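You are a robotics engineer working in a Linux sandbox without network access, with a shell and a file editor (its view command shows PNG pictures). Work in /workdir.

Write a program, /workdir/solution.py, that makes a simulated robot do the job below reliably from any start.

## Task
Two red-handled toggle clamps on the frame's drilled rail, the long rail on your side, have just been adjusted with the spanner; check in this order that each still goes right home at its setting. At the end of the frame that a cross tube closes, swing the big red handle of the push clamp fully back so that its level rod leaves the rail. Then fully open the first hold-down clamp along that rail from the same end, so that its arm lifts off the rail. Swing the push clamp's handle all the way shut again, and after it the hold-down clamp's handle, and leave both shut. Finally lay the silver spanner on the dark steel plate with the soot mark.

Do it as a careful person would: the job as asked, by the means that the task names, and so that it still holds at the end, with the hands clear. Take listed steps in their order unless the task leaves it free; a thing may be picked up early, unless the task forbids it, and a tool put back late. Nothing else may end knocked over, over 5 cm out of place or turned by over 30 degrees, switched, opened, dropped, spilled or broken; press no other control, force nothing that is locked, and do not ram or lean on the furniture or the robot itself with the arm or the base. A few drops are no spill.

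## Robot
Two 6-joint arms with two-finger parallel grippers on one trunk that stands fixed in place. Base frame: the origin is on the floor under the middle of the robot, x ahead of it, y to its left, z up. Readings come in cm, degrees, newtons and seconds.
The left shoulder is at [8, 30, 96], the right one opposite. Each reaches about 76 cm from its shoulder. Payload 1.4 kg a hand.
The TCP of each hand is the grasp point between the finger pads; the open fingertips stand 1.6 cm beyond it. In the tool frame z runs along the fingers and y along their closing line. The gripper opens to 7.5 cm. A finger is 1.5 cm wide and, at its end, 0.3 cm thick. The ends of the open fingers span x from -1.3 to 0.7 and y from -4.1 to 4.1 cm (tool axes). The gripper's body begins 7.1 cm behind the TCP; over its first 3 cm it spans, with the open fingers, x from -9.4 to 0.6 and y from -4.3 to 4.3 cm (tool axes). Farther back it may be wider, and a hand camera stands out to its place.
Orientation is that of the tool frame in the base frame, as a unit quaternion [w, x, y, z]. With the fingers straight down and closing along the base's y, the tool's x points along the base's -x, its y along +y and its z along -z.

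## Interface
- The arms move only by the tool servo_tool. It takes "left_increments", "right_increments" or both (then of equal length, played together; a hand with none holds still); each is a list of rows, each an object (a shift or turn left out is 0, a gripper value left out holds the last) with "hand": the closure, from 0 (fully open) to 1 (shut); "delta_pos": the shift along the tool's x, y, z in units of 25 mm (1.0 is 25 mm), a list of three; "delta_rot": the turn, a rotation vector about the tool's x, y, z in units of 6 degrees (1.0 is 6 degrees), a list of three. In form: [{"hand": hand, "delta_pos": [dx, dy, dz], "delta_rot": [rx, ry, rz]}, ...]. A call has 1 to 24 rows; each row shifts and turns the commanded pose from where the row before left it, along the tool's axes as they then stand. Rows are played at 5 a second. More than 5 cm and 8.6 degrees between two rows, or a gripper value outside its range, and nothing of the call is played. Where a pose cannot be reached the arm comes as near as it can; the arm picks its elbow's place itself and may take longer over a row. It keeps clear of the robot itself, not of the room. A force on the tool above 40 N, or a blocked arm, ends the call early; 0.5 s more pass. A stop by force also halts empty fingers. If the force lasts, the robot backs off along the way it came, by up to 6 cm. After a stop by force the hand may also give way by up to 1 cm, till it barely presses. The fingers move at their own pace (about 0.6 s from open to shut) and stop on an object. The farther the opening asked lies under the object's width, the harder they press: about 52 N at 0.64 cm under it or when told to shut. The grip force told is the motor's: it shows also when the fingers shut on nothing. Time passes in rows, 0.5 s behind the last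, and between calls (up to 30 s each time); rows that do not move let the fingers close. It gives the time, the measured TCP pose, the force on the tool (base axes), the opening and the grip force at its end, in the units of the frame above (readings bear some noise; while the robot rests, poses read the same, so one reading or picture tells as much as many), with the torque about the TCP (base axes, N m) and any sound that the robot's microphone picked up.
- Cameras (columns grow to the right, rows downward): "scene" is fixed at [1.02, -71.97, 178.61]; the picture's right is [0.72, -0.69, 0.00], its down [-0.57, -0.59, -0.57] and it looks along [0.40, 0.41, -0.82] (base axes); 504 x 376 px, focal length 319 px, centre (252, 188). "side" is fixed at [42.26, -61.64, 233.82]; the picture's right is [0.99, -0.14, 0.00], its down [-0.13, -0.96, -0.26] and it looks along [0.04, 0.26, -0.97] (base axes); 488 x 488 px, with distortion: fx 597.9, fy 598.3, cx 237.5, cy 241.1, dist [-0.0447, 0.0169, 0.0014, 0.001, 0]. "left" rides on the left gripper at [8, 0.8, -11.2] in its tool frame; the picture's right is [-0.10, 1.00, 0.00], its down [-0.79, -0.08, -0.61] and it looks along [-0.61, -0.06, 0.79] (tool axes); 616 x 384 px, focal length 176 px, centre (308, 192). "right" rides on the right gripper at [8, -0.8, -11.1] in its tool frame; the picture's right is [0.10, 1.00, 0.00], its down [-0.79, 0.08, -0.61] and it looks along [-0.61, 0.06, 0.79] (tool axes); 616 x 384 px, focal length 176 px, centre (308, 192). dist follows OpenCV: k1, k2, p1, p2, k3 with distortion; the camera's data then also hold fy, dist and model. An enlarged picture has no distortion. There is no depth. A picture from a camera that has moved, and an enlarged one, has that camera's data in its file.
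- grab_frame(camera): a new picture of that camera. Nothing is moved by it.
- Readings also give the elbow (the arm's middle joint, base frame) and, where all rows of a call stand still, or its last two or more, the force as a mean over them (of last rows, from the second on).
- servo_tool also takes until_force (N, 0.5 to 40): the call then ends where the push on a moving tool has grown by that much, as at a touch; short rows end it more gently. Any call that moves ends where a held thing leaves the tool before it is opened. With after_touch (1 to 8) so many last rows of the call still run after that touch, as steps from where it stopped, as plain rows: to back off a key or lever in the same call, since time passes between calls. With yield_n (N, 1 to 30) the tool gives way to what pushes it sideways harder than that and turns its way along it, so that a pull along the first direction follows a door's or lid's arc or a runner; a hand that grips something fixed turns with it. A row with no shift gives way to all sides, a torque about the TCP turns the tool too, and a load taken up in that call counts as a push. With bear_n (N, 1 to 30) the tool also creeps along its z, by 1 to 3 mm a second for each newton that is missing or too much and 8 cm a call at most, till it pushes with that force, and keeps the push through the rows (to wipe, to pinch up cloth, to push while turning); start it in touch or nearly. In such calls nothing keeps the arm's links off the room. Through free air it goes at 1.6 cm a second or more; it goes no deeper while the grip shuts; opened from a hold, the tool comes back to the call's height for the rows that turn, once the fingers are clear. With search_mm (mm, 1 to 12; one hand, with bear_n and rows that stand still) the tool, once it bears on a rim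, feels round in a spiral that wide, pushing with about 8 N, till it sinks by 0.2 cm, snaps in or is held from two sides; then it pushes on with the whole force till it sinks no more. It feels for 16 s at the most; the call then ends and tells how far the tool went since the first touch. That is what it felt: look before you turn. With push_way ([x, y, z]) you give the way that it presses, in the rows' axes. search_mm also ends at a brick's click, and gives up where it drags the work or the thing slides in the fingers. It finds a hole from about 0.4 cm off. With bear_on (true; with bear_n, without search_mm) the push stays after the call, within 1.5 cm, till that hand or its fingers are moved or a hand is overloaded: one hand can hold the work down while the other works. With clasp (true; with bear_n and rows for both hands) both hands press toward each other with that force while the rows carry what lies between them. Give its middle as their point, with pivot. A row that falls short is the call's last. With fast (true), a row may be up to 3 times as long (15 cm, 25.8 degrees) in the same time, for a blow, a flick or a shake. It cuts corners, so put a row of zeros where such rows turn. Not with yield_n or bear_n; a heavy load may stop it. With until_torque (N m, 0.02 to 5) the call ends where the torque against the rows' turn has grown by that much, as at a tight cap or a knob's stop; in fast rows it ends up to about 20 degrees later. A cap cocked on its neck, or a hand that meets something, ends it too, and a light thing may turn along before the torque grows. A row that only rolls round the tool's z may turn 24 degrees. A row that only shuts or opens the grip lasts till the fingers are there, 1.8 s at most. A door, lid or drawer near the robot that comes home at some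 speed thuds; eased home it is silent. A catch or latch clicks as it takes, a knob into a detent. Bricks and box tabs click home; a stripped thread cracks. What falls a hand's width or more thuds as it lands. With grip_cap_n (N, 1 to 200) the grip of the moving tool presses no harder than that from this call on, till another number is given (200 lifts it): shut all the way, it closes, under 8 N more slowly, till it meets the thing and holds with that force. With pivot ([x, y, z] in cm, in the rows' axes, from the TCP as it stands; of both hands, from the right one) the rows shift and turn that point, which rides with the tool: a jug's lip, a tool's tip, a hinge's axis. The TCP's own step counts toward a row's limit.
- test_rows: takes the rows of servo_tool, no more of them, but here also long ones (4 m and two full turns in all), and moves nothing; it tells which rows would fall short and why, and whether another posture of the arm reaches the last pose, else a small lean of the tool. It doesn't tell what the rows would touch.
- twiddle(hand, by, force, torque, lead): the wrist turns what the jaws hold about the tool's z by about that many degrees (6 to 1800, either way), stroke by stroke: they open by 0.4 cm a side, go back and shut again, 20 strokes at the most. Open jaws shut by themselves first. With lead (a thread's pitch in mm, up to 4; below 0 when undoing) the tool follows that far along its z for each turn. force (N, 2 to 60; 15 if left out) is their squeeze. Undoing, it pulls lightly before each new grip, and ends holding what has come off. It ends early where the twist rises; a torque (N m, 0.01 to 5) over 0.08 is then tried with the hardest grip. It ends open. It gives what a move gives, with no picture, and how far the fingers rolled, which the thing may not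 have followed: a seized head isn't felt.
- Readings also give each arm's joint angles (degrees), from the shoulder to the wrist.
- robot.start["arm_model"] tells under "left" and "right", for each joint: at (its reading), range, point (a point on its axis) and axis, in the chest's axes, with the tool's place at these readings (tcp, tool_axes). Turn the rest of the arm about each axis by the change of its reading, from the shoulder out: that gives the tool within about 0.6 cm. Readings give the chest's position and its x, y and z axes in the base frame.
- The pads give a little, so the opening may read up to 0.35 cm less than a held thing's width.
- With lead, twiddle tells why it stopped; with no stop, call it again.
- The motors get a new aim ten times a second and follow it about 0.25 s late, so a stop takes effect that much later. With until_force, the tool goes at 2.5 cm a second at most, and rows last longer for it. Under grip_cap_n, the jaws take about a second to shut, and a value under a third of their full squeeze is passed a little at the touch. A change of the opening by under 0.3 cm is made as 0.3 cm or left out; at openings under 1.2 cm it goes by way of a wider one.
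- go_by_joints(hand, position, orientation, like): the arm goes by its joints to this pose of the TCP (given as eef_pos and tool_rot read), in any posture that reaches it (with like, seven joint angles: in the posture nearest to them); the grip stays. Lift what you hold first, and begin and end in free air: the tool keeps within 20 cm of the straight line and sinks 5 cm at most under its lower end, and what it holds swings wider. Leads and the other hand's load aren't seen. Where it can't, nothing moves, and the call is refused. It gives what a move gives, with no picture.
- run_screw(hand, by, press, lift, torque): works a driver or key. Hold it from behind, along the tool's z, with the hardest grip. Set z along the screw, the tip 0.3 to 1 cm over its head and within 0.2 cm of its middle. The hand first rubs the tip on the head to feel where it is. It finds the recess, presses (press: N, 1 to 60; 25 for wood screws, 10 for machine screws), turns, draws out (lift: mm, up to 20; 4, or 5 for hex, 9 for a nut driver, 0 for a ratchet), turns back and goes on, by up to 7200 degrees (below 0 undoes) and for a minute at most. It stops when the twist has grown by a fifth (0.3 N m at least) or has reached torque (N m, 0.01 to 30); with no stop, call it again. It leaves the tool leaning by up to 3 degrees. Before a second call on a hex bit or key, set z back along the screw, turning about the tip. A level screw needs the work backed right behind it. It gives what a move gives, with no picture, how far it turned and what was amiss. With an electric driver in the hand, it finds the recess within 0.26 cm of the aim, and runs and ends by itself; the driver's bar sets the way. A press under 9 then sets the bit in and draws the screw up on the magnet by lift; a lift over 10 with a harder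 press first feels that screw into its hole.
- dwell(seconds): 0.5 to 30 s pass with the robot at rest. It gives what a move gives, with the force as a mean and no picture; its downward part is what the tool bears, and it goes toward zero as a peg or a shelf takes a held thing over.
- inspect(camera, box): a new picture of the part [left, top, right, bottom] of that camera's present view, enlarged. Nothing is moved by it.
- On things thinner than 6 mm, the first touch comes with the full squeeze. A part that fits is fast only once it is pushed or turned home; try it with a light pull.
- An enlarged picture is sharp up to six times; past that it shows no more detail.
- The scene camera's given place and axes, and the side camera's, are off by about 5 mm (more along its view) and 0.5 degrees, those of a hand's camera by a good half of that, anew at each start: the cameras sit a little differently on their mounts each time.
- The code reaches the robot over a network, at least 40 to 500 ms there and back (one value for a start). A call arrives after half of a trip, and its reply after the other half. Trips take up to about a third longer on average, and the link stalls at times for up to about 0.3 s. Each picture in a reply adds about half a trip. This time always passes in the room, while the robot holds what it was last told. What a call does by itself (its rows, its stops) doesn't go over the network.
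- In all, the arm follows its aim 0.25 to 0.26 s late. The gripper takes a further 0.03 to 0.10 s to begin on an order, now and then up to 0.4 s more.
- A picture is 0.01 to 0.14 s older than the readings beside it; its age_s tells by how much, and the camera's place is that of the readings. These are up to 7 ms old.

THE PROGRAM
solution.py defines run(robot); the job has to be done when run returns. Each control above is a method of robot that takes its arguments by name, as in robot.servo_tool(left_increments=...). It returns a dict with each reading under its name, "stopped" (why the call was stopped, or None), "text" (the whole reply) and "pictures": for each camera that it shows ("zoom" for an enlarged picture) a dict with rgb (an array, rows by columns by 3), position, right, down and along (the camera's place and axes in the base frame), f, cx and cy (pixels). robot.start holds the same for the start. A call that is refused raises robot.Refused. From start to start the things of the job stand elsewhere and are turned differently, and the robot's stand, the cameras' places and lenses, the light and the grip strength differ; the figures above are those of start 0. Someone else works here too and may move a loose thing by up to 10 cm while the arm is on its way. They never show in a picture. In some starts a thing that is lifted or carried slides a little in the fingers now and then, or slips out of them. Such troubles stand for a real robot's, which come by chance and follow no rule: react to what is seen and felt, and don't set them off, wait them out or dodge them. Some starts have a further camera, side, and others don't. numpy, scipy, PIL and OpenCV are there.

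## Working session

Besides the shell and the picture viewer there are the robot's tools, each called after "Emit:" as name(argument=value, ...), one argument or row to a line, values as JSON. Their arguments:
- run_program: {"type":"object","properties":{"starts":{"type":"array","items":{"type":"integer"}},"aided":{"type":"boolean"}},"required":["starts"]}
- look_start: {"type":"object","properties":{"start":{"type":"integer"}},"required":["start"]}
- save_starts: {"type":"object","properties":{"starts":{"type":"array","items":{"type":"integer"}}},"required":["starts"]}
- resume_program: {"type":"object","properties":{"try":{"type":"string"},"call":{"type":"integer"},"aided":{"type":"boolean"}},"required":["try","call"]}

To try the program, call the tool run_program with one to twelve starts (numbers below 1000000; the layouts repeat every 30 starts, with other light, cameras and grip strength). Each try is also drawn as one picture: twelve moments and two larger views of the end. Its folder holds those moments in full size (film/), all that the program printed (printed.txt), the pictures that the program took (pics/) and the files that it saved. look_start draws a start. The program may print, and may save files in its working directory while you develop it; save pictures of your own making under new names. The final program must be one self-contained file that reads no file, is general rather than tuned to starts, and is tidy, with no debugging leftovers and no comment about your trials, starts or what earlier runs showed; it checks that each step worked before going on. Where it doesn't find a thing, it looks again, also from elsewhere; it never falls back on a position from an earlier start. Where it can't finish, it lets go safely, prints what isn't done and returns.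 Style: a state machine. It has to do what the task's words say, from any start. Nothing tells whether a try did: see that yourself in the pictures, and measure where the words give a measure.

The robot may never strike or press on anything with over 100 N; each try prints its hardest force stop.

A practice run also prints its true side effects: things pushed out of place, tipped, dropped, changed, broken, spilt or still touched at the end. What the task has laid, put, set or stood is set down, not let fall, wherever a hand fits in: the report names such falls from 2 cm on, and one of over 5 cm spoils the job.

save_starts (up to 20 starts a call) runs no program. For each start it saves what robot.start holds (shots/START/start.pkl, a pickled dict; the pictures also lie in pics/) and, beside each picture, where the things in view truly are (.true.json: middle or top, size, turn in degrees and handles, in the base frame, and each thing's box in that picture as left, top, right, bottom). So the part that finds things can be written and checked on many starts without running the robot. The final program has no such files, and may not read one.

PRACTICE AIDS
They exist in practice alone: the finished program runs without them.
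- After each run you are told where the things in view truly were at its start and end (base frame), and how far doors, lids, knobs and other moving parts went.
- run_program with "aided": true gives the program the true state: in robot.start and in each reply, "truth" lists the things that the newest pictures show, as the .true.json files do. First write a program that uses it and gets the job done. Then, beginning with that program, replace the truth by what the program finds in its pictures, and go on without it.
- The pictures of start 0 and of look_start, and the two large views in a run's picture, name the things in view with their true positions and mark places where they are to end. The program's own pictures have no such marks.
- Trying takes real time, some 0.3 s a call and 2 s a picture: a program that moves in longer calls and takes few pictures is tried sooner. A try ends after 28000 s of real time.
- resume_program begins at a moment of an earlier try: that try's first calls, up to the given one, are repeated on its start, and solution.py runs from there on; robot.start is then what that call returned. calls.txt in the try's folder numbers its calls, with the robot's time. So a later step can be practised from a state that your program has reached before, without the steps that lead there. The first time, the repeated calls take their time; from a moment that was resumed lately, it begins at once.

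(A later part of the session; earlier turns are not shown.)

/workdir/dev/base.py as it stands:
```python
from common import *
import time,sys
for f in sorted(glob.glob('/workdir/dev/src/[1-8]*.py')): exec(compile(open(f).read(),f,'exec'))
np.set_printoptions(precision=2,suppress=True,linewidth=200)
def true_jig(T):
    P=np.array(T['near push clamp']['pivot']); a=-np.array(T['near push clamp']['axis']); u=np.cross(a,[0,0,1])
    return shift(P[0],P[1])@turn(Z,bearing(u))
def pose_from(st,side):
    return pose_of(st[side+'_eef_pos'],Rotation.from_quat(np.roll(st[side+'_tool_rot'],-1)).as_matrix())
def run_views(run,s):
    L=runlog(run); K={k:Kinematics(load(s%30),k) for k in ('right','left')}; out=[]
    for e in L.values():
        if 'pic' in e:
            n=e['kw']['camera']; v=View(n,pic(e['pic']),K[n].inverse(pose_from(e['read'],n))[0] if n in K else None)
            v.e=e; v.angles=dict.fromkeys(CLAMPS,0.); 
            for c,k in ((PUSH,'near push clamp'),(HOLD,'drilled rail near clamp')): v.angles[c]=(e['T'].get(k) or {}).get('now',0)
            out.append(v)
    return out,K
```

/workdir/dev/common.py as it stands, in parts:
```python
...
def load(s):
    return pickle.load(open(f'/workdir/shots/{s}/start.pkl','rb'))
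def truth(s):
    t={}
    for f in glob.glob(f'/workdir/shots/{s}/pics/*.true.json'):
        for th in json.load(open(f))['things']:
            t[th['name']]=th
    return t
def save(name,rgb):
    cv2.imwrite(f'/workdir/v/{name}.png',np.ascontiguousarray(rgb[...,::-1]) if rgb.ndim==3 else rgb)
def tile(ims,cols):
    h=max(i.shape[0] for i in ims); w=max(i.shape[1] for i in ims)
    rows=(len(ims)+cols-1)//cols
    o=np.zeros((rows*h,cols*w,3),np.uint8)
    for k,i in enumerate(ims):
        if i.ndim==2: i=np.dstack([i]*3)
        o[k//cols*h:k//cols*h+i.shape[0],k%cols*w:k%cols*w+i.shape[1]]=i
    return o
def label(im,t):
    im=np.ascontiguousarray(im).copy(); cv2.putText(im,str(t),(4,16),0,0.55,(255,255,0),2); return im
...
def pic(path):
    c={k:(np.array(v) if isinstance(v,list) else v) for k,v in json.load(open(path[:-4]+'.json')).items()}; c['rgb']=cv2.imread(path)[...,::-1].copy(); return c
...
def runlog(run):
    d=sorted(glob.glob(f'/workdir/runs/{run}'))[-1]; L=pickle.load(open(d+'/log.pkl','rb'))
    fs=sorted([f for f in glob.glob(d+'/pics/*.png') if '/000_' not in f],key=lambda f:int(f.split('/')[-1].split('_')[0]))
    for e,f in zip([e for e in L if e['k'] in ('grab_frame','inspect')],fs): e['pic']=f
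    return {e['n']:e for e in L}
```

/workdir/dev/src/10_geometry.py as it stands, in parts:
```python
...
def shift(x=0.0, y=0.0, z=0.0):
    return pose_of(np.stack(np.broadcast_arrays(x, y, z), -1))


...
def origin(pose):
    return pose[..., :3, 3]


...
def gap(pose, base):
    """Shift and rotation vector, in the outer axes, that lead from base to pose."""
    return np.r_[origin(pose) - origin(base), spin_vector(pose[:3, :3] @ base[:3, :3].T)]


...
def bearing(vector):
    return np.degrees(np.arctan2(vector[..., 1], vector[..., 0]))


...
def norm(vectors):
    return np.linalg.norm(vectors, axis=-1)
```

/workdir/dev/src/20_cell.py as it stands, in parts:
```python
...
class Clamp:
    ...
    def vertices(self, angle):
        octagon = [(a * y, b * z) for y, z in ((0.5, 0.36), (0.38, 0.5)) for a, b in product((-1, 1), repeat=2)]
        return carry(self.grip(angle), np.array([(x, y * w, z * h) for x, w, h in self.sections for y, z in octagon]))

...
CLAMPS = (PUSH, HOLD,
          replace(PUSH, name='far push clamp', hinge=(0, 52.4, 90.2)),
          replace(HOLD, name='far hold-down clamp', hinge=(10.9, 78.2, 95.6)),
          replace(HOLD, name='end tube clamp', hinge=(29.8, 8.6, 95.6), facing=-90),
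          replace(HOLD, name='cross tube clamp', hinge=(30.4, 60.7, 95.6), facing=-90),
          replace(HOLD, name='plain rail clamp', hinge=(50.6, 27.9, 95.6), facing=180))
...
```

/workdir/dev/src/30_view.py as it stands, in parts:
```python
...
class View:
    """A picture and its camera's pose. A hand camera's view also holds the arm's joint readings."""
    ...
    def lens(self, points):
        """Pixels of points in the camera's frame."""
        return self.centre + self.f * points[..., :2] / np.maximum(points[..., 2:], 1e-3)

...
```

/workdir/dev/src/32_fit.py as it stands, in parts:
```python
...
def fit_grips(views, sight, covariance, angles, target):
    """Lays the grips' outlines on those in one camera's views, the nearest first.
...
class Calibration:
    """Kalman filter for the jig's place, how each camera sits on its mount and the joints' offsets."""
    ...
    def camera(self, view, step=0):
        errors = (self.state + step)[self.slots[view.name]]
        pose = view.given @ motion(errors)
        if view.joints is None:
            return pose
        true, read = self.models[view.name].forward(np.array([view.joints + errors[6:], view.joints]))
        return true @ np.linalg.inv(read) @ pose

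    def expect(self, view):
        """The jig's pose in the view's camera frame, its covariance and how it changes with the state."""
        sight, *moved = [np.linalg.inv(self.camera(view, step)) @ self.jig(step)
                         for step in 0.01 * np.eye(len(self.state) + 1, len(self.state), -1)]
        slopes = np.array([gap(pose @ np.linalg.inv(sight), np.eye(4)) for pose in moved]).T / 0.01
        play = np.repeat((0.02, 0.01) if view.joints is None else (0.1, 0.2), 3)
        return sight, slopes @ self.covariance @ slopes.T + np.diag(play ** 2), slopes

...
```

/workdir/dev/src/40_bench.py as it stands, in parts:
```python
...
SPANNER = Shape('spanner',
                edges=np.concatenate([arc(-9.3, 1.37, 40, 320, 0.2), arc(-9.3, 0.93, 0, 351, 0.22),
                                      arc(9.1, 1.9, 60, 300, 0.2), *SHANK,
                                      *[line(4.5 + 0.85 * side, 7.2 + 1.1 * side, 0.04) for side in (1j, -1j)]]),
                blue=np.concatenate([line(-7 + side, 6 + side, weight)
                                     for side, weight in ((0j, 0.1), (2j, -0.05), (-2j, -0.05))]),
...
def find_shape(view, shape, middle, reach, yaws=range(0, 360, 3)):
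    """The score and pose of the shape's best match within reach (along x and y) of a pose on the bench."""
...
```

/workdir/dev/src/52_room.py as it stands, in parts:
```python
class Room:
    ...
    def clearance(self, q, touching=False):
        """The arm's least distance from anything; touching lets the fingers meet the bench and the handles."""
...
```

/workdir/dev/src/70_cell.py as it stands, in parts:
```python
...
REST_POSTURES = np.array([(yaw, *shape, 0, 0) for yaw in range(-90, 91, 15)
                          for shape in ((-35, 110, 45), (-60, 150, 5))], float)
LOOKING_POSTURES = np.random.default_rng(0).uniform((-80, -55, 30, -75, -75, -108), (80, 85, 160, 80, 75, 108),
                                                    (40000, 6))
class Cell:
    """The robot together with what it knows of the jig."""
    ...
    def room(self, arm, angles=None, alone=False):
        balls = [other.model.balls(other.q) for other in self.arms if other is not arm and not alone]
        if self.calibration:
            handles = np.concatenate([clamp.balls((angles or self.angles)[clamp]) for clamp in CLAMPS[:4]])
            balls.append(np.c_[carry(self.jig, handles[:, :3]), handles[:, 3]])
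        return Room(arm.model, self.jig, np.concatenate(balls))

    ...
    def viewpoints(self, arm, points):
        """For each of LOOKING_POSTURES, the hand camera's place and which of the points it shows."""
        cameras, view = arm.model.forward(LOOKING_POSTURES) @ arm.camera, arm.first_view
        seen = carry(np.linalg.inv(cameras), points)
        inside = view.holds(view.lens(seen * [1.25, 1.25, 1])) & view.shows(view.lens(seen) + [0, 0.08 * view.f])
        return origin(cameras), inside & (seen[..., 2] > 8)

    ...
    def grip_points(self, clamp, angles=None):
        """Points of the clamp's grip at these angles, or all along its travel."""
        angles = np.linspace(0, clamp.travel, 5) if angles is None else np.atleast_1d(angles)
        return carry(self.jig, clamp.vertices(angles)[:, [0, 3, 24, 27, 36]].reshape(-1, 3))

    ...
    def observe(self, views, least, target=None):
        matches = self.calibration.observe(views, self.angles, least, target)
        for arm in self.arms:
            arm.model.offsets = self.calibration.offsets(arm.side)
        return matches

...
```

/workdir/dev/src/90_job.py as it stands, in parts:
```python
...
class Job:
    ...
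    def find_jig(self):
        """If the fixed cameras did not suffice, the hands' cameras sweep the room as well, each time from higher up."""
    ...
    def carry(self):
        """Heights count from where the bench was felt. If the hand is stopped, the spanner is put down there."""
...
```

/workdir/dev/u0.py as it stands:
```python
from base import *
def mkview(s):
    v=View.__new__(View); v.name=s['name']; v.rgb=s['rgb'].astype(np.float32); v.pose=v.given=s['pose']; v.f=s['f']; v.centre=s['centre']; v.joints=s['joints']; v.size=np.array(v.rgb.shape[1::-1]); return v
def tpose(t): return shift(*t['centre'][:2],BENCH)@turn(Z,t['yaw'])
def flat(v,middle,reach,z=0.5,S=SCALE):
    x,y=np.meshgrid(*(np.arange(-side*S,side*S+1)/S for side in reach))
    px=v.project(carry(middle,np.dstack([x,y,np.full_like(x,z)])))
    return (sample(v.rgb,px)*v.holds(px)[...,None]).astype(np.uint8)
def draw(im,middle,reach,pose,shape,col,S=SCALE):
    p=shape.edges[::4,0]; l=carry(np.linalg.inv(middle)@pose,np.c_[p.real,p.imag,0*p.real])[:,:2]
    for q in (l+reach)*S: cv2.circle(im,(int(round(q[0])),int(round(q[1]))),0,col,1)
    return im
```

```bash
cd /workdir/dev; cat common.py; cat tc.py | head -40; ls ../runs/034_start150000/ ../runs/034_start150000/pics | head -60; grep -h "cal right" ../runs/0[23]*/printed.txt | cut -c1-150 | tail -70
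```

```text
import pickle, json, glob, numpy as np, cv2
def load(s):
    return pickle.load(open(f'/workdir/shots/{s}/start.pkl','rb'))
def truth(s):
    t={}
    for f in glob.glob(f'/workdir/shots/{s}/pics/*.true.json'):
        for th in json.load(open(f))['things']:
            t[th['name']]=th
    return t
def save(name,rgb):
    cv2.imwrite(f'/workdir/v/{name}.png',np.ascontiguousarray(rgb[...,::-1]) if rgb.ndim==3 else rgb)
def tile(ims,cols):
    h=max(i.shape[0] for i in ims); w=max(i.shape[1] for i in ims)
    rows=(len(ims)+cols-1)//cols
    o=np.zeros((rows*h,cols*w,3),np.uint8)
    for k,i in enumerate(ims):
        if i.ndim==2: i=np.dstack([i]*3)
        o[k//cols*h:k//cols*h+i.shape[0],k%cols*w:k%cols*w+i.shape[1]]=i
    return o
def label(im,t):
    im=np.ascontiguousarray(im).copy(); cv2.putText(im,str(t),(4,16),0,0.55,(255,255,0),2); return im
def project(c,p):
    d=np.asarray(p,float)-c['position']; z=d@np.array(c['along']); x=d@np.array(c['right'])/z; y=d@np.array(c['down'])/z
    if 'dist' in c:
        k1,k2,p1,p2,k3=c['dist']; r=x*x+y*y; g=1+k1*r+k2*r*r+k3*r**3
        x,y=x*g+2*p1*x*y+p2*(r+2*x*x),y*g+p1*(r+2*y*y)+2*p2*x*y
    return np.stack([c['cx']+c['f']*x,c['cy']+c.get('fy',c['f'])*y],-1)
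def pic(path):
    c={k:(np.array(v) if isinstance(v,list) else v) for k,v in json.load(open(path[:-4]+'.json')).items()}; c['rgb']=cv2.imread(path)[...,::-1].copy(); return c
def rect(c,o,a,b,ra,rb,s,grid=None):
    A,B=np.meshgrid(np.arange(ra[0],ra[1],1/s),np.arange(rb[1],rb[0],-1/s))
    uv=project(c,np.array(o)+A[...,None]*np.array(a)+B[...,None]*np.array(b)).astype(np.float32)-0.5
    im=cv2.remap(c['rgb'],uv[...,0],uv[...,1],cv2.INTER_CUBIC)
    if grid:
        ov=im.copy()
        for x in np.arange(np.ceil(ra[0]/grid)*grid,ra[1],grid):
            X=int((x-ra[0])*s); cv2.line(ov,(X,0),(X,im.shape[0]),(0,255,255),1); cv2.putText(im,f'{x:g}',(X+1,10),0,0.35,(255,255,0)); cv2.putText(ov,f'{x:g}',(X+1,10),0,0.35,(255,255,0))
        for y in np.arange(np.ceil(rb[0]/grid)*grid,rb[1],grid):
            Y=int((rb[1]-y)*s); cv2.line(ov,(0,Y),(im.shape[1],Y),(0,255,255),1); cv2.putText(im,f'{y:g}',(0,Y-1),0,0.35,(255,255,0)); cv2.putText(ov,f'{y:g}',(0,Y-1),0,0.35,(255,255,0))
        im=cv2.addWeighted(im,0.75,ov,0.25,0)
    return im
def runlog(run):
    d=sorted(glob.glob(f'/workdir/runs/{run}'))[-1]; L=pickle.load(open(d+'/log.pkl','rb'))
    fs=sorted([f for f in glob.glob(d+'/pics/*.png') if '/000_' not in f],key=lambda f:int(f.split('/')[-1].split('_')[0]))
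    for e,f in zip([e for e in L if e['k'] in ('grab_frame','inspect')],fs): e['pic']=f
    return {e['n']:e for e in L}
from base import *
from multiprocessing import Pool
import os
cv2.setNumThreads(1)
class R:
    def __init__(s,st): s.start=st
def job(run):
    s=int(run.split('start')[1]); V,K=run_views(run,s)
    st=load(s%30); st['pictures'].setdefault('side',st['pictures']['scene'])
    c=Cell(R(st)); J=true_jig(truth(s%30))
    H=[v for v in V if v.joints is not None]
    if run.startswith('023'):
        c.find_jig(H[:2]); 
        if not c.calibration: return run,'none'
        return run,origin(np.linalg.inv(J)@c.jig)
    c.find_jig([v for v in V[:4] if v.name=='scene'][-1:])
    M=[]
    for v in H:
        if v.e['k']!='grab_frame' or sum(m.any() for m in M)==8: break
        M.append(np.array(list(c.observe([v],2).values())))
    return run,len(M),np.max(M,0),(np.array(M)>.5).sum(0)
runs=[os.path.basename(r) for p in sys.argv[1:] for r in sorted(glob.glob(f'/workdir/runs/{p}_*'))]
for r in Pool(2).map(job,runs): print(*r)
../runs/034_start150000/:
calls.txt
film
film.png
log.pkl
pics
printed.txt
shots.pkl
solution.py

../runs/034_start150000/pics:
000_left.json
000_left.png
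000_right.json
000_right.png
000_scene.json
000_scene.png
000_side.json
000_side.png
001_zoom.json
001_zoom.png
002_zoom.json
002_zoom.png
011_zoom.json
011_zoom.png
012_zoom.json
012_zoom.png
019_right.json
019_right.png
023_right.json
023_right.png
029_right.json
029_right.png
033_right.json
033_right.png
036_right.json
036_right.png
039_right.json
039_right.png
043_right.json
043_right.png
045_right.json
045_right.png
048_right.json
048_right.png
050_right.json
050_right.png
052_right.json
052_right.png
055_right.json
055_right.png
057_right.json
057_right.png
059_right.json
059_right.png
063_zoom.json
063_zoom.png
064_zoom.json
064_zoom.png
065_zoom.json
[31] t78 cal right [ 48.22 -27.86   0.12] [-0.2 -0.1  0.1  0.2 -0.   0.  -0.2 -0.   0.5  0.1 -0.6 -2.5]
[31] t77 cal right [ 53.92 -27.66   0.55] [-0.  -0.1 -0.1 -0.4 -0.4 -0.3 -0.2  0.4 -0.2 -0.8 -1.5 -4.2]
[29] t60 cal right [ 53.54 -27.78   0.31] [-0.5  0.2 -0.4 -0.1 -0.4 -0.2  0.2  0.3  0.3 -0.1 -0.  -4.2]
[26] t54 cal right [ 53.23 -32.82   0.18] [-0.   0.2  0.  -0.2  0.   0.  -0.6 -0.3  1.2 -0.3 -1.5  0.2]
[30] t64 cal right [ 52.67 -28.09   0.02] [-0.3  0.2  0.2 -0.1 -0.3 -0.1 -0.6  0.6  0.8  2.9 -0.2  1.8]
[30] t81 cal right [ 59.35 -28.05   0.01] [-0.1  0.2 -0.3 -0.  -0.   0.  -0.3 -0.2  0.1 -2.1  0.2 -0.2]
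[29] t69 cal right [ 53.08 -28.19  -0.2 ] [-0.3 -0.1  0.5  0.1 -0.1  0.  -0.6 -0.   1.   1.   0.6  0.5]
[28] t60 cal right [ 57.97 -27.68   0.77] [-0.   0.1  0.1  0.1  0.1  0.  -0.1  0.4  0.2  1.1 -0.8 -3.7]
[30] t76 cal right [ 53.83 -27.64   0.5 ] [-0.  -0.1 -0.2 -0.3 -0.3 -0.3 -0.1  0.3 -0.2 -0.9 -1.4 -4.1]
[27] t61 cal right [63.4   3.9  45.02] [-0.1  0.  -0.6 -0.1 -0.3 -0.2  0.2  0.9  0.4  1.7 -1.  -2.9]
[28] t66 cal right [ 53.25 -28.16  -0.14] [-0.4  0.   0.6  0.1 -0.   0.1 -0.5  0.1  1.   0.8  0.7  0.4]
[28] t69 cal right [ 48.43 -22.43  -0.08] [ 0.2 -0.2 -0.  -0.1  0.1  0.  -1.1  0.1  0.4 -0.4 -3.8  1.3]
[28] t61 cal right [64.31  4.2  45.2 ] [-0.2 -0.1  0.6  0.2 -0.1  0.   0.2  0.3  0.5  0.1  0.7 -0.5]
[26] t58 cal right [56.22  4.4  44.24] [-0.3  0.4  0.2  0.1 -0.3 -0.2  0.5  0.7  0.9  2.3  1.5 -1.3]
[58] t110 cal right [ 59.61 -32.61   0.3 ] [ 0.3  0.1  0.1  0.5 -0.2 -0.2 -1.3  0.9 -1.1 -1.6 -3.1 -2.7]
[40] t72 cal right [63.76  4.03 45.22] [-0.4  0.3 -0.5 -0.5 -0.3 -0.2 -0.4  0.5  0.4  2.2 -1.9 -3. ]
[52] t109 cal right [ 59.11 -30.96   1.8 ] [ 0.1  0.2  0.  -0.3 -0.1 -0.1  1.   0.7 -0.7 -1.1 -2.6 -2.2]
[49] t91 cal right [56.75  2.41 43.08] [-0.2  0.4 -1.  -0.  -0.2 -0.1 -0.6  1.6 -0.9  2.9  1.6 -1. ]
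[52] t119 cal right [ 48.38 -27.15   1.05] [-0.  -0.1 -0.5 -0.2 -0.3 -0.3  0.7  0.4  0.1  0.1 -0.8 -2.7]
[48] t88 cal right [63.27  4.58 45.5 ] [-0.4  0.6 -0.8 -0.5  0.1  0.2  0.5  0.9  0.7  0.8 -1.3 -2.5]
[28] t56 cal right [55.91  4.68 44.57] [-0.2  0.4  0.1 -0.1 -0.3 -0.2  1.   0.7  0.9  2.2  1.7 -1.2]
[29] t61 cal right [ 58.86 -27.75   0.17] [ 0.2 -0.1  0.1 -0.4  0.1  0.  -0.8  0.4 -0.3 -0.2 -2.2 -1.4]
[30] t60 cal right [ 55.02 -27.47  -0.04] [-0.   0.1 -0.7 -0.  -0.1 -0.  -0.9  0.2 -0.5 -4.  -2.1  4.3]
[28] t53 cal right [56.09  4.5  44.74] [-0.2  0.3 -0.2 -0.2 -0.4 -0.3  0.9  0.7  0.8  2.4  1.5 -1.2]
[29] t64 cal right [ 57.91 -27.39   0.05] [-0.1 -0.   0.4 -0.4  0.1  0.1 -1.2  0.3  0.1  2.1 -3.3 -3.2]
[31] t70 cal right [64.2   4.09 45.07] [-0.1  0.1 -0.4 -0.1 -0.3 -0.2 -0.8  0.8  0.7  1.3 -2.5 -2.6]
[29] t63 cal right [ 48.43 -22.3    0.01] [ 0.1 -0.  -0.5  0.1 -0.2 -0.2 -1.   0.2  0.3 -0.5 -3.9  1.4]
[30] t62 cal right [64.56  3.61 44.83] [-0.1  0.   0.2 -0.1 -0.3 -0.2 -0.2  0.3  0.5  0.1  0.5 -0.6]
[37] t104 cal right [ 58.48 -32.13   0.13] [ 0.2  0.  -0.5 -0.3 -0.3 -0.3  0.  -0.1  0.5 -0.8 -0.8  1.7]
[33] t79 cal right [ 52.25 -27.44  -0.29] [-0.1  0.2  0.9  0.4 -0.1 -0.  -1.8  1.3  0.6  5.4 -2.6  0.8]
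[32] t73 cal right [ 55.16 -27.33  -0.04] [ 0.2 -0.  -0.3 -0.2  0.1  0.  -0.8  0.1 -0.4 -3.6 -1.9  4. ]
[28] t58 cal right [ 53.4  -32.74  -0.02] [-0.1 -0.1 -0.2  0.  -0.2 -0.2 -0.6 -0.1  0.6 -0.1 -1.6  0.1]
[35] t74 cal right [ 52.92 -28.39   0.03] [-0.2  0.2  0.4  0.2  0.1  0.1 -1.1  0.4  1.   2.8 -0.3  1.6]
[28] t73 cal right [ 59.55 -27.74   0.18] [ 0.1 -0.1  0.4 -0.2  0.  -0.  -0.1  0.3 -0.3 -1.9 -0.  -1.2]
[34] t78 cal right [ 52.73 -28.19  -0.09] [-0.2  0.2  0.3  0.  -0.   0.1 -0.9  0.5  0.9  2.8 -0.3  1.8]
[29] t76 cal right [ 59.54 -27.83   0.21] [ 0.1 -0.   0.3 -0.2  0.  -0.  -0.1  0.3 -0.3 -2.   0.  -1.2]
[46] t110 cal right [ 58.54 -32.01  -0.07] [ 0.2  0.2  0.3  0.1  1.4  1.   0.3  0.7 -0.7  0.9 -1.5 -3.9]
```

```bash
cd /workdir/dev; cat > w1.py <<'E'
from base import *
class R:
    def __init__(s,st): s.start=st
run='034_start150000'; s=150000
V,K=run_views(run,s); st=load(0); c=Cell(R(st)); J=true_jig(truth(0))
L=runlog(run); T=[e['T'] for e in L.values()][-1]; J=true_jig(T); print('true jig',origin(J),bearing(J[:3,0]))
c.find_jig(V[2:4]); print(c.calibration.state[:3])
H=[v for v in V if v.joints is not None and v.e['k']=='grab_frame'][:14]
ims=[]
for v in H:
    v.pose=c.calibration.camera(v); im=v.rgb.astype(np.uint8).copy()
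    for cl in CLAMPS:
        p=carry(np.linalg.inv(v.pose)@c.jig,cl.vertices(0))
        if p[:,2].min()>3: cv2.polylines(im,[cv2.convexHull(v.lens(p).astype(np.float32)).round().astype(np.int32)],True,(0,255,255),1)
    sight,cov,sl=c.calibration.expect(v); fit=fit_grips([v],sight,block_diag(cov,0.01),c.angles,None); ch=fit.change[:6]
    m=c.observe([v],2)
    print(v.e['n'],v.joints.round(),np.array(list(fit.matches.values())),'chi',round(ch@np.linalg.solve(cov,ch),1),any(m.values()),c.calibration.state[c.calibration.slots['right']].round(1))
    ims.append(label(cv2.resize(im,None,fx=.8,fy=.8,interpolation=cv2.INTER_AREA),f"{v.e['n']} {any(m.values())}"))
save('p',tile(ims[:9],3))
E
python3 w1.py
```

```text
true jig [ 58.2 -32.6   0. ] 0.0
[ 58.06 -32.74   0.05]
15 [ 49.  48.  80. -63.  35.  54.] [0.03 0.72 0.56 0.   0.72 0.   0.  ] chi 2.9 True [ 0.   0.   0.1  0.   0.  -0.  -0.1 -0.1  0.1  1.4 -2.9 -4.4]
18 [ 16.  52.  73.  29. -66. 101.] [0.   0.79 0.92 0.69 0.   0.77 0.  ] chi 19.4 True [ 0.1  0.2  0.2  0.3  0.4  0.2 -0.4  0.9 -0.5  0.6 -2.4 -4.5]
22 [ 46.  38.  82.  23.  48. -84.] [0.   0.62 0.03 0.   0.   0.   0.  ] chi 9.5 False [ 0.1  0.2  0.2  0.3  0.4  0.2 -0.4  0.9 -0.5  0.6 -2.4 -4.5]
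25 [21. 25. 63. 40.  4. 33.] [0.63 0.02 0.02 0.   0.   0.   0.  ] chi 1.3 False [ 0.1  0.2  0.2  0.3  0.4  0.2 -0.4  0.9 -0.5  0.6 -2.4 -4.5]
27 [ 22.  33.  88. -35. -44.  81.] [0.   0.96 0.85 0.56 0.   0.9  0.  ] chi 40.2 False [ 0.1  0.2  0.2  0.3  0.4  0.2 -0.4  0.9 -0.5  0.6 -2.4 -4.5]
29 [ 49.  47.  81. -63.  38.  59.] [0.02 0.68 0.57 0.   0.69 0.   0.  ] chi 3.1 False [ 0.1  0.2  0.2  0.3  0.4  0.2 -0.4  0.9 -0.5  0.6 -2.4 -4.5]
32 [22. 25. 62. 41.  4. 34.] [0.66 0.04 0.02 0.   0.   0.   0.  ] chi 1.3 False [ 0.1  0.2  0.2  0.3  0.4  0.2 -0.4  0.9 -0.5  0.6 -2.4 -4.5]
34 [22. 25. 63. 40.  4. 33.] [0.66 0.04 0.   0.   0.   0.   0.  ] chi 1.0 False [ 0.1  0.2  0.2  0.3  0.4  0.2 -0.4  0.9 -0.5  0.6 -2.4 -4.5]
36 [ 22.  33.  88. -35. -44.  82.] [0.   0.95 0.84 0.55 0.   0.94 0.  ] chi 41.5 False [ 0.1  0.2  0.2  0.3  0.4  0.2 -0.4  0.9 -0.5  0.6 -2.4 -4.5]
38 [ 22.  33.  88. -36. -44.  82.] [0.   0.95 0.85 0.54 0.   0.91 0.  ] chi 39.1 True [ 0.2  0.1  0.3  0.2  1.   0.6  0.   0.8 -0.4  0.6 -2.  -4.1]
40 [ 22.  33.  88. -35. -44.  82.] [0.   0.94 0.84 0.63 0.   0.91 0.  ] chi 15.9 True [ 0.2  0.1  0.3  0.2  1.2  0.8  0.2  0.7 -0.5  0.7 -1.8 -4. ]
42 [ 21.  33.  88. -36. -44.  82.] [0.   0.94 0.84 0.65 0.   0.95 0.  ] chi 8.6 True [ 0.2  0.1  0.3  0.2  1.3  0.9  0.2  0.7 -0.6  0.8 -1.6 -4. ]
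44 [ 21.  33.  88. -36. -44.  82.] [0.   0.94 0.83 0.68 0.   0.86 0.  ] chi 5.0 True [ 0.2  0.2  0.3  0.2  1.4  0.9  0.3  0.7 -0.6  0.9 -1.6 -4. ]
46 [ 21.  33.  88. -36. -44.  82.] [0.   0.94 0.84 0.7  0.   0.89 0.  ] chi 3.5 True [ 0.2  0.2  0.3  0.1  1.4  1.   0.3  0.7 -0.7  0.9 -1.5 -3.9]
```

View /workdir/v/p.png

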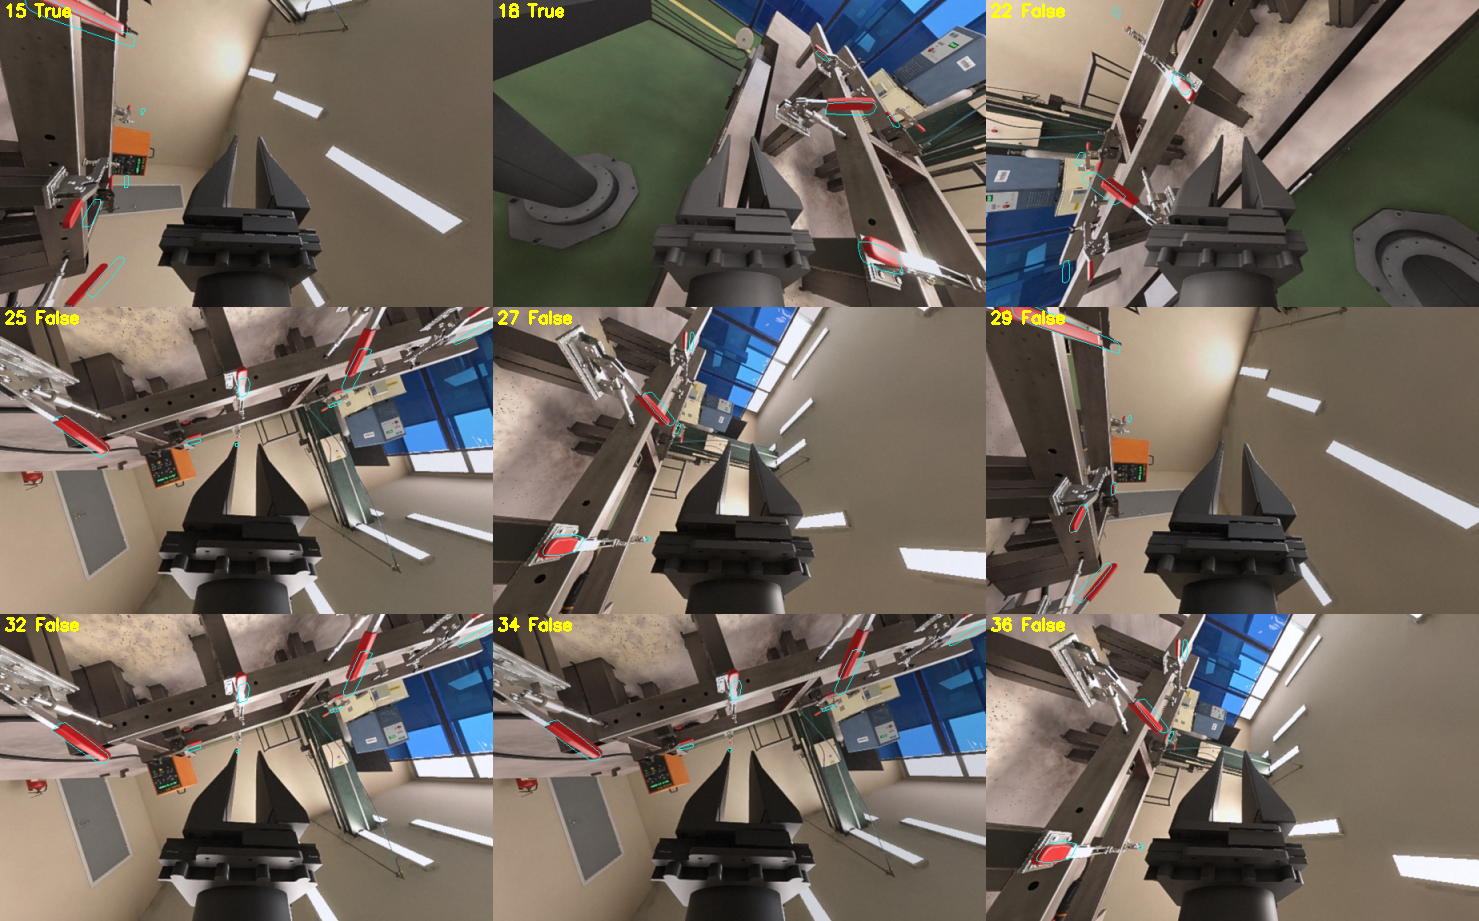

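```bash
cd /workdir/dev; cat > w2.py <<'E'
from base import *
import copy,os
from multiprocessing import Pool
cv2.setNumThreads(1)
class R:
    def __init__(s,st): s.start=st
def job(run):
    s=int(run.split('start')[1]); V,K=run_views(run,s)
    st=load(s%30); st['pictures'].setdefault('side',st['pictures']['scene']); c=Cell(R(st))
    first=[i for i,v in enumerate(V) if v.joints is not None][0]
    if not c.find_jig(V[first//2:first]): return run+' nojig'
    H=[]
    for v in V[first:]:
        if v.joints is None: break
        H.append(v)
    out=[]; t=time.process_time()
    for k in range(min(len(H),8)):
        cal=copy.copy(c.calibration)
        M=[sum(cal.observe([v],c.angles,2).values()) for v in H[k:]+H[:k]]
        out.append((sum(M),np.count_nonzero(M),cal.state[cal.slots['right']]))
    b=max(out,key=lambda o:o[0])
    return f"{run} n{len(H)} "+' '.join(f'{o[0]:.0f}/{o[1]}' for o in out)+f" d{np.abs(b[2]-out[0][2]).max():.1f} cpu{time.process_time()-t:.0f}"+(f' {b[2].round(1)}' if np.abs(b[2]-out[0][2]).max()>.5 else '')
runs=[r.split('/')[-2] for p in sys.argv[1:] for r in sorted(glob.glob(f'/workdir/runs/{p}_*/log.pkl'))]
for r in Pool(2).imap(job,runs): print(r,flush=True)
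E
nproc; ls ../runs/*/log.pkl | cut -d/ -f3 | cut -d_ -f1 | uniq -c | tr '\n' ' '; OMP_NUM_THREADS=1 timeout 500 python3 w2.py 034 030 027 025 024
```

```text
2
      1 005       1 006       2 013       2 014       3 015       4 016       8 017       6 018       8 019       8 020       6 022       4 023       4 024       8 025       2 027       4 030       2 031       1 034 034_start150000 n14 22/7 45/13 49/14 45/13 49/14 23/7 49/14 49/14 d2.5 cpu3 [-0.1 -0.1  0.5  0.   0.3  0.2 -0.5  0.4 -0.2 -1.6 -2.4 -2.3]
030_start48003 n8 34/8 34/8 34/8 34/8 34/8 34/8 31/7 34/8 d0.1 cpu2
030_start69020 n8 30/8 30/8 30/8 30/8 30/8 30/8 30/8 30/8 d0.1 cpu2
030_start72022 n9 29/8 31/9 33/9 32/9 32/9 32/9 32/9 32/9 d0.5 cpu2
030_start84028 n8 31/8 31/8 31/8 31/8 31/8 31/8 31/8 31/8 d0.0 cpu2
027_start2106 n8 26/8 26/8 26/8 26/8 26/8 27/8 27/8 27/8 d0.0 cpu2
027_start9014 n8 31/8 30/8 26/7 31/8 31/8 30/8 31/8 26/7 d0.2 cpu2
025_start35 n8 33/8 33/8 33/8 33/8 33/8 33/8 33/8 33/8 d0.0 cpu2
025_start61 n8 28/8 28/8 28/8 28/8 28/8 28/8 28/8 28/8 d0.1 cpu2
025_start63 n8 34/8 33/8 34/8 34/8 34/8 34/8 34/8 34/8 d0.0 cpu2
025_start65 n8 37/8 37/8 37/8 37/8 37/8 37/8 37/8 37/8 d0.1 cpu2
025_start68 n8 28/8 29/8 29/8 29/8 29/8 29/8 29/8 29/8 d0.1 cpu2
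025_start81 n8 28/8 28/8 28/8 28/8 28/8 28/8 28/8 28/8 d0.0 cpu2
025_start85 n8 30/8 30/8 30/8 30/8 30/8 30/8 30/8 30/8 d0.0 cpu2
025_start86 n8 32/8 32/8 32/8 32/8 32/8 32/8 32/8 32/8 d0.0 cpu2
024_start30 n8 10/4 10/4 10/4 10/4 10/4 10/4 10/4 10/4 d0.1 cpu2
024_start35 n8 9/4 9/4 9/4 9/4 9/4 9/4 7/3 9/4 d0.4 cpu2
024_start47 n8 12/5 12/5 12/5 12/5 12/5 12/5 12/5 12/5 d0.1 cpu2
024_start51 n8 10/4 10/4 10/4 10/4 10/4 8/3 8/3 10/4 d0.3 cpu2
```

```bash
cd /workdir/dev; cat u5.py; cat ed.py
```

```text
from u0 import *
D=pickle.load(open('det.pkl','rb')); H=[];G=[];ims=[]
for run,L in D.items():
    if '72022' in run: continue
    log={e['n']:e for e in pickle.load(open(f'../runs/{run}/log.pkl','rb'))}; last=None
    for e in L:
        if e['name']!='right': continue
        v=View(e['name'],pic(e['pic']),np.zeros(6)); v.pose=e['pose']
        if e['k']=='inspect': last=(v,e); continue
        if last is None or norm(gap(last[1]['sp'],e['sp'])/np.repeat((1,5),3))>1: continue
        p=find_shape(last[0],SPANNER,e['sp'],(4,4),range(-6,7,3))[1]; held=log[e['n']]['read']['right_grip_width']<3
        if held: G.append([find_shape(v,HELD_SPANNER,p,(r,1),yaws=(-3,0,3))[0] for r in (2,3,4,10)])
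        else:
            H.append([find_shape(v,s,p,(r,1),yaws=(-3,0,3))[0] for s in (HELD_SPANNER,SPANNER) for r in (2,10)])
H=np.array(H);G=np.array(G); print(len(H),len(G)); print(H[np.argsort(H[:,2])[:8]]); print(np.sort(H[:,3]-H[:,2])[-5:])
for i in range(3): print(np.sort(G[:,3]-G[:,i])[-8:])
S=[s for s in pickle.load(open('../runs/030_start72022/shots.pkl','rb')) if s['shape']=='spanner']
print('hover false',np.array([find_shape(mkview(s),SPANNER,s['middle'],s['reach'],**s['k'])[0] for s in S if s['k'] and s['reach'][0]==2]))
for s in [s for s in S if not s['k']][:9]:
    t=time.time(); r=find_shape(mkview(s),SPANNER,s['middle'],s['reach'] if s['name']!='right' else (18,18)); print(s['name'],round(r[0],2),origin(r[1]),round(time.time()-t,1))
def sub(f,*pairs):
    f='/workdir/dev/'+f; s=open(f).read()
    for a,b in zip(pairs[::2],pairs[1::2]):
        assert s.count(a)==1,(f,s.count(a),a); s=s.replace(a,b)
    open(f,'w').write(s)
def between(f,a,b,new):
    f='/workdir/dev/'+f; s=open(f).read(); i=s.index(a); j=s.index(b,i+1) if b else len(s)
    open(f,'w').write(s[:i]+new+s[j:])
```

```bash
cd /workdir/dev; cat > w3.py <<'E'
from base import *
class R:
    def __init__(s,st): s.start=st
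for s in range(30):
    st=load(s); c=Cell(R(st)); J=true_jig(truth(s)); c.calibration=Calibration(J,c.cameras,{a.side:a.model for a in c.arms}); o=[]
    for arm,other in (c.arms,c.arms[::-1]):
        other.joints=np.r_[30*other.outward,REST_POSTURES[0,1:]]
        grips=np.array([c.grip_points(cl,0).mean(0) for cl in CLAMPS]); eyes,shown=c.viewpoints(arm,grips)
        ranges=np.where(shown,norm(grips-eyes[:,None]),np.inf)
        for near in (28,38):
            f=((ranges<65).sum(1)>=4)&(ranges.min(1)<near)&(eyes[:,2]>grips[:,2].max()+6)
            o.append(f"{f.sum()}/{(c.room(arm).clearance(LOOKING_POSTURES[f])>5).sum()}")
    print(s,origin(J)[:2].round(),*o,end=' | ' if s%2==0 else '\n')
E
python3 w3.py
cat > w4.py <<'E'
from u0 import *
D=pickle.load(open('det.pkl','rb')); H=[];F=[]; rng=np.random.default_rng(0)
for run,L in D.items():
    if '72022' in run: continue
    log={e['n']:e for e in pickle.load(open(f'../runs/{run}/log.pkl','rb'))}; last=None
    for e in L:
        if e['name']!='right': continue
        v=View(e['name'],pic(e['pic']),np.zeros(6)); v.pose=e['pose']
        if e['k']=='inspect': last=(v,e); continue
        if last is None or norm(gap(last[1]['sp'],e['sp'])/np.repeat((1,5),3))>1: continue
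        if log[e['n']]['read']['right_grip_width']<3: continue
        p=find_shape(last[0],SPANNER,e['sp'],(4,4),range(-6,7,3))[1]
        a=find_shape(v,SPANNER,p,(2,1),yaws=(-3,0,3))[0]; b,q=find_shape(v,SPANNER,p,(10,6),yaws=range(-15,16,3)); l=np.linalg.inv(p)@q
        H.append([a,b,*origin(l)[:2],bearing(l[:3,0])])
        F+= [find_shape(v,SPANNER,p@shift(0,y),(10,6),yaws=range(-15,16,3))[0] for y in (-9,9)]
H=np.array(H); print(len(H)); print(H[np.argsort(H[:,0]-H[:,1])[:8]]); print('false',np.sort(F)[-8:])
E
python3 w4.py
```

```text
0 [ 58. -33.] 4/4 15/15 5/3 11/9 | 1 [ 58. -28.] 4/4 13/13 11/9 20/17
2 [ 58. -28.] 4/4 12/12 11/9 21/18 | 3 [ 53. -28.] 4/4 12/11 10/9 26/24
4 [ 53. -33.] 4/4 11/10 6/6 26/26 | 5 [57.  4.] 4/3 15/11 34/15 55/31
6 [ 58. -33.] 4/4 15/15 5/4 12/11 | 7 [ 48. -28.] 7/7 19/19 10/10 37/36
8 [ 58. -28.] 4/4 13/13 11/9 21/18 | 9 [ 58. -28.] 4/4 12/12 11/9 20/17
10 [ 58. -33.] 4/4 16/16 5/4 11/10 | 11 [ 48. -33.] 7/5 26/23 9/9 32/31
12 [ 53. -28.] 4/4 13/12 11/10 28/26 | 13 [ 53. -28.] 4/4 12/11 10/9 27/24
14 [ 53. -28.] 4/4 14/13 9/9 25/24 | 15 [ 53. -28.] 4/4 14/13 10/10 26/25
16 [ 53. -33.] 4/4 12/11 7/7 26/26 | 17 [ 48. -28.] 6/6 18/18 10/10 36/35
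18 [ 53. -28.] 4/4 13/12 10/9 28/25 | 19 [ 53. -28.] 4/4 14/13 9/9 26/25
20 [ 53. -33.] 4/4 11/10 7/7 27/27 | 21 [64.  4.] 3/3 9/8 31/23 65/50
22 [ 53. -28.] 4/4 12/11 9/9 25/24 | 23 [ 58. -28.] 4/4 12/12 11/9 22/19
24 [ 53. -28.] 4/4 13/12 11/10 28/25 | 25 [ 48. -23.] 8/8 18/18 10/10 41/40
26 [64.  4.] 3/3 9/8 31/24 66/51 | 27 [ 58. -28.] 4/4 12/12 9/7 18/15
28 [ 58. -28.] 4/4 12/12 11/9 20/17 | 29 [ 58. -33.] 4/4 16/16 4/3 10/9
84
[[ 0.55  0.7  -0.   -1.2  -0.  ]
 [ 0.56  0.66 -1.4   1.6  -0.  ]
 [ 0.34  0.39 -2.2   0.2  -3.  ]
 [ 0.29  0.33 -6.2  -1.    6.  ]
 [ 0.42  0.44 -0.6   0.2   6.  ]
 [ 0.42  0.44 -2.2  -0.8  -0.  ]
 [ 0.44  0.46  0.    0.4   6.  ]
 [ 0.43  0.44  0.2   0.6   6.  ]]
false [0.38 0.38 0.38 0.38 0.39 0.39 0.39 0.4 ]
```

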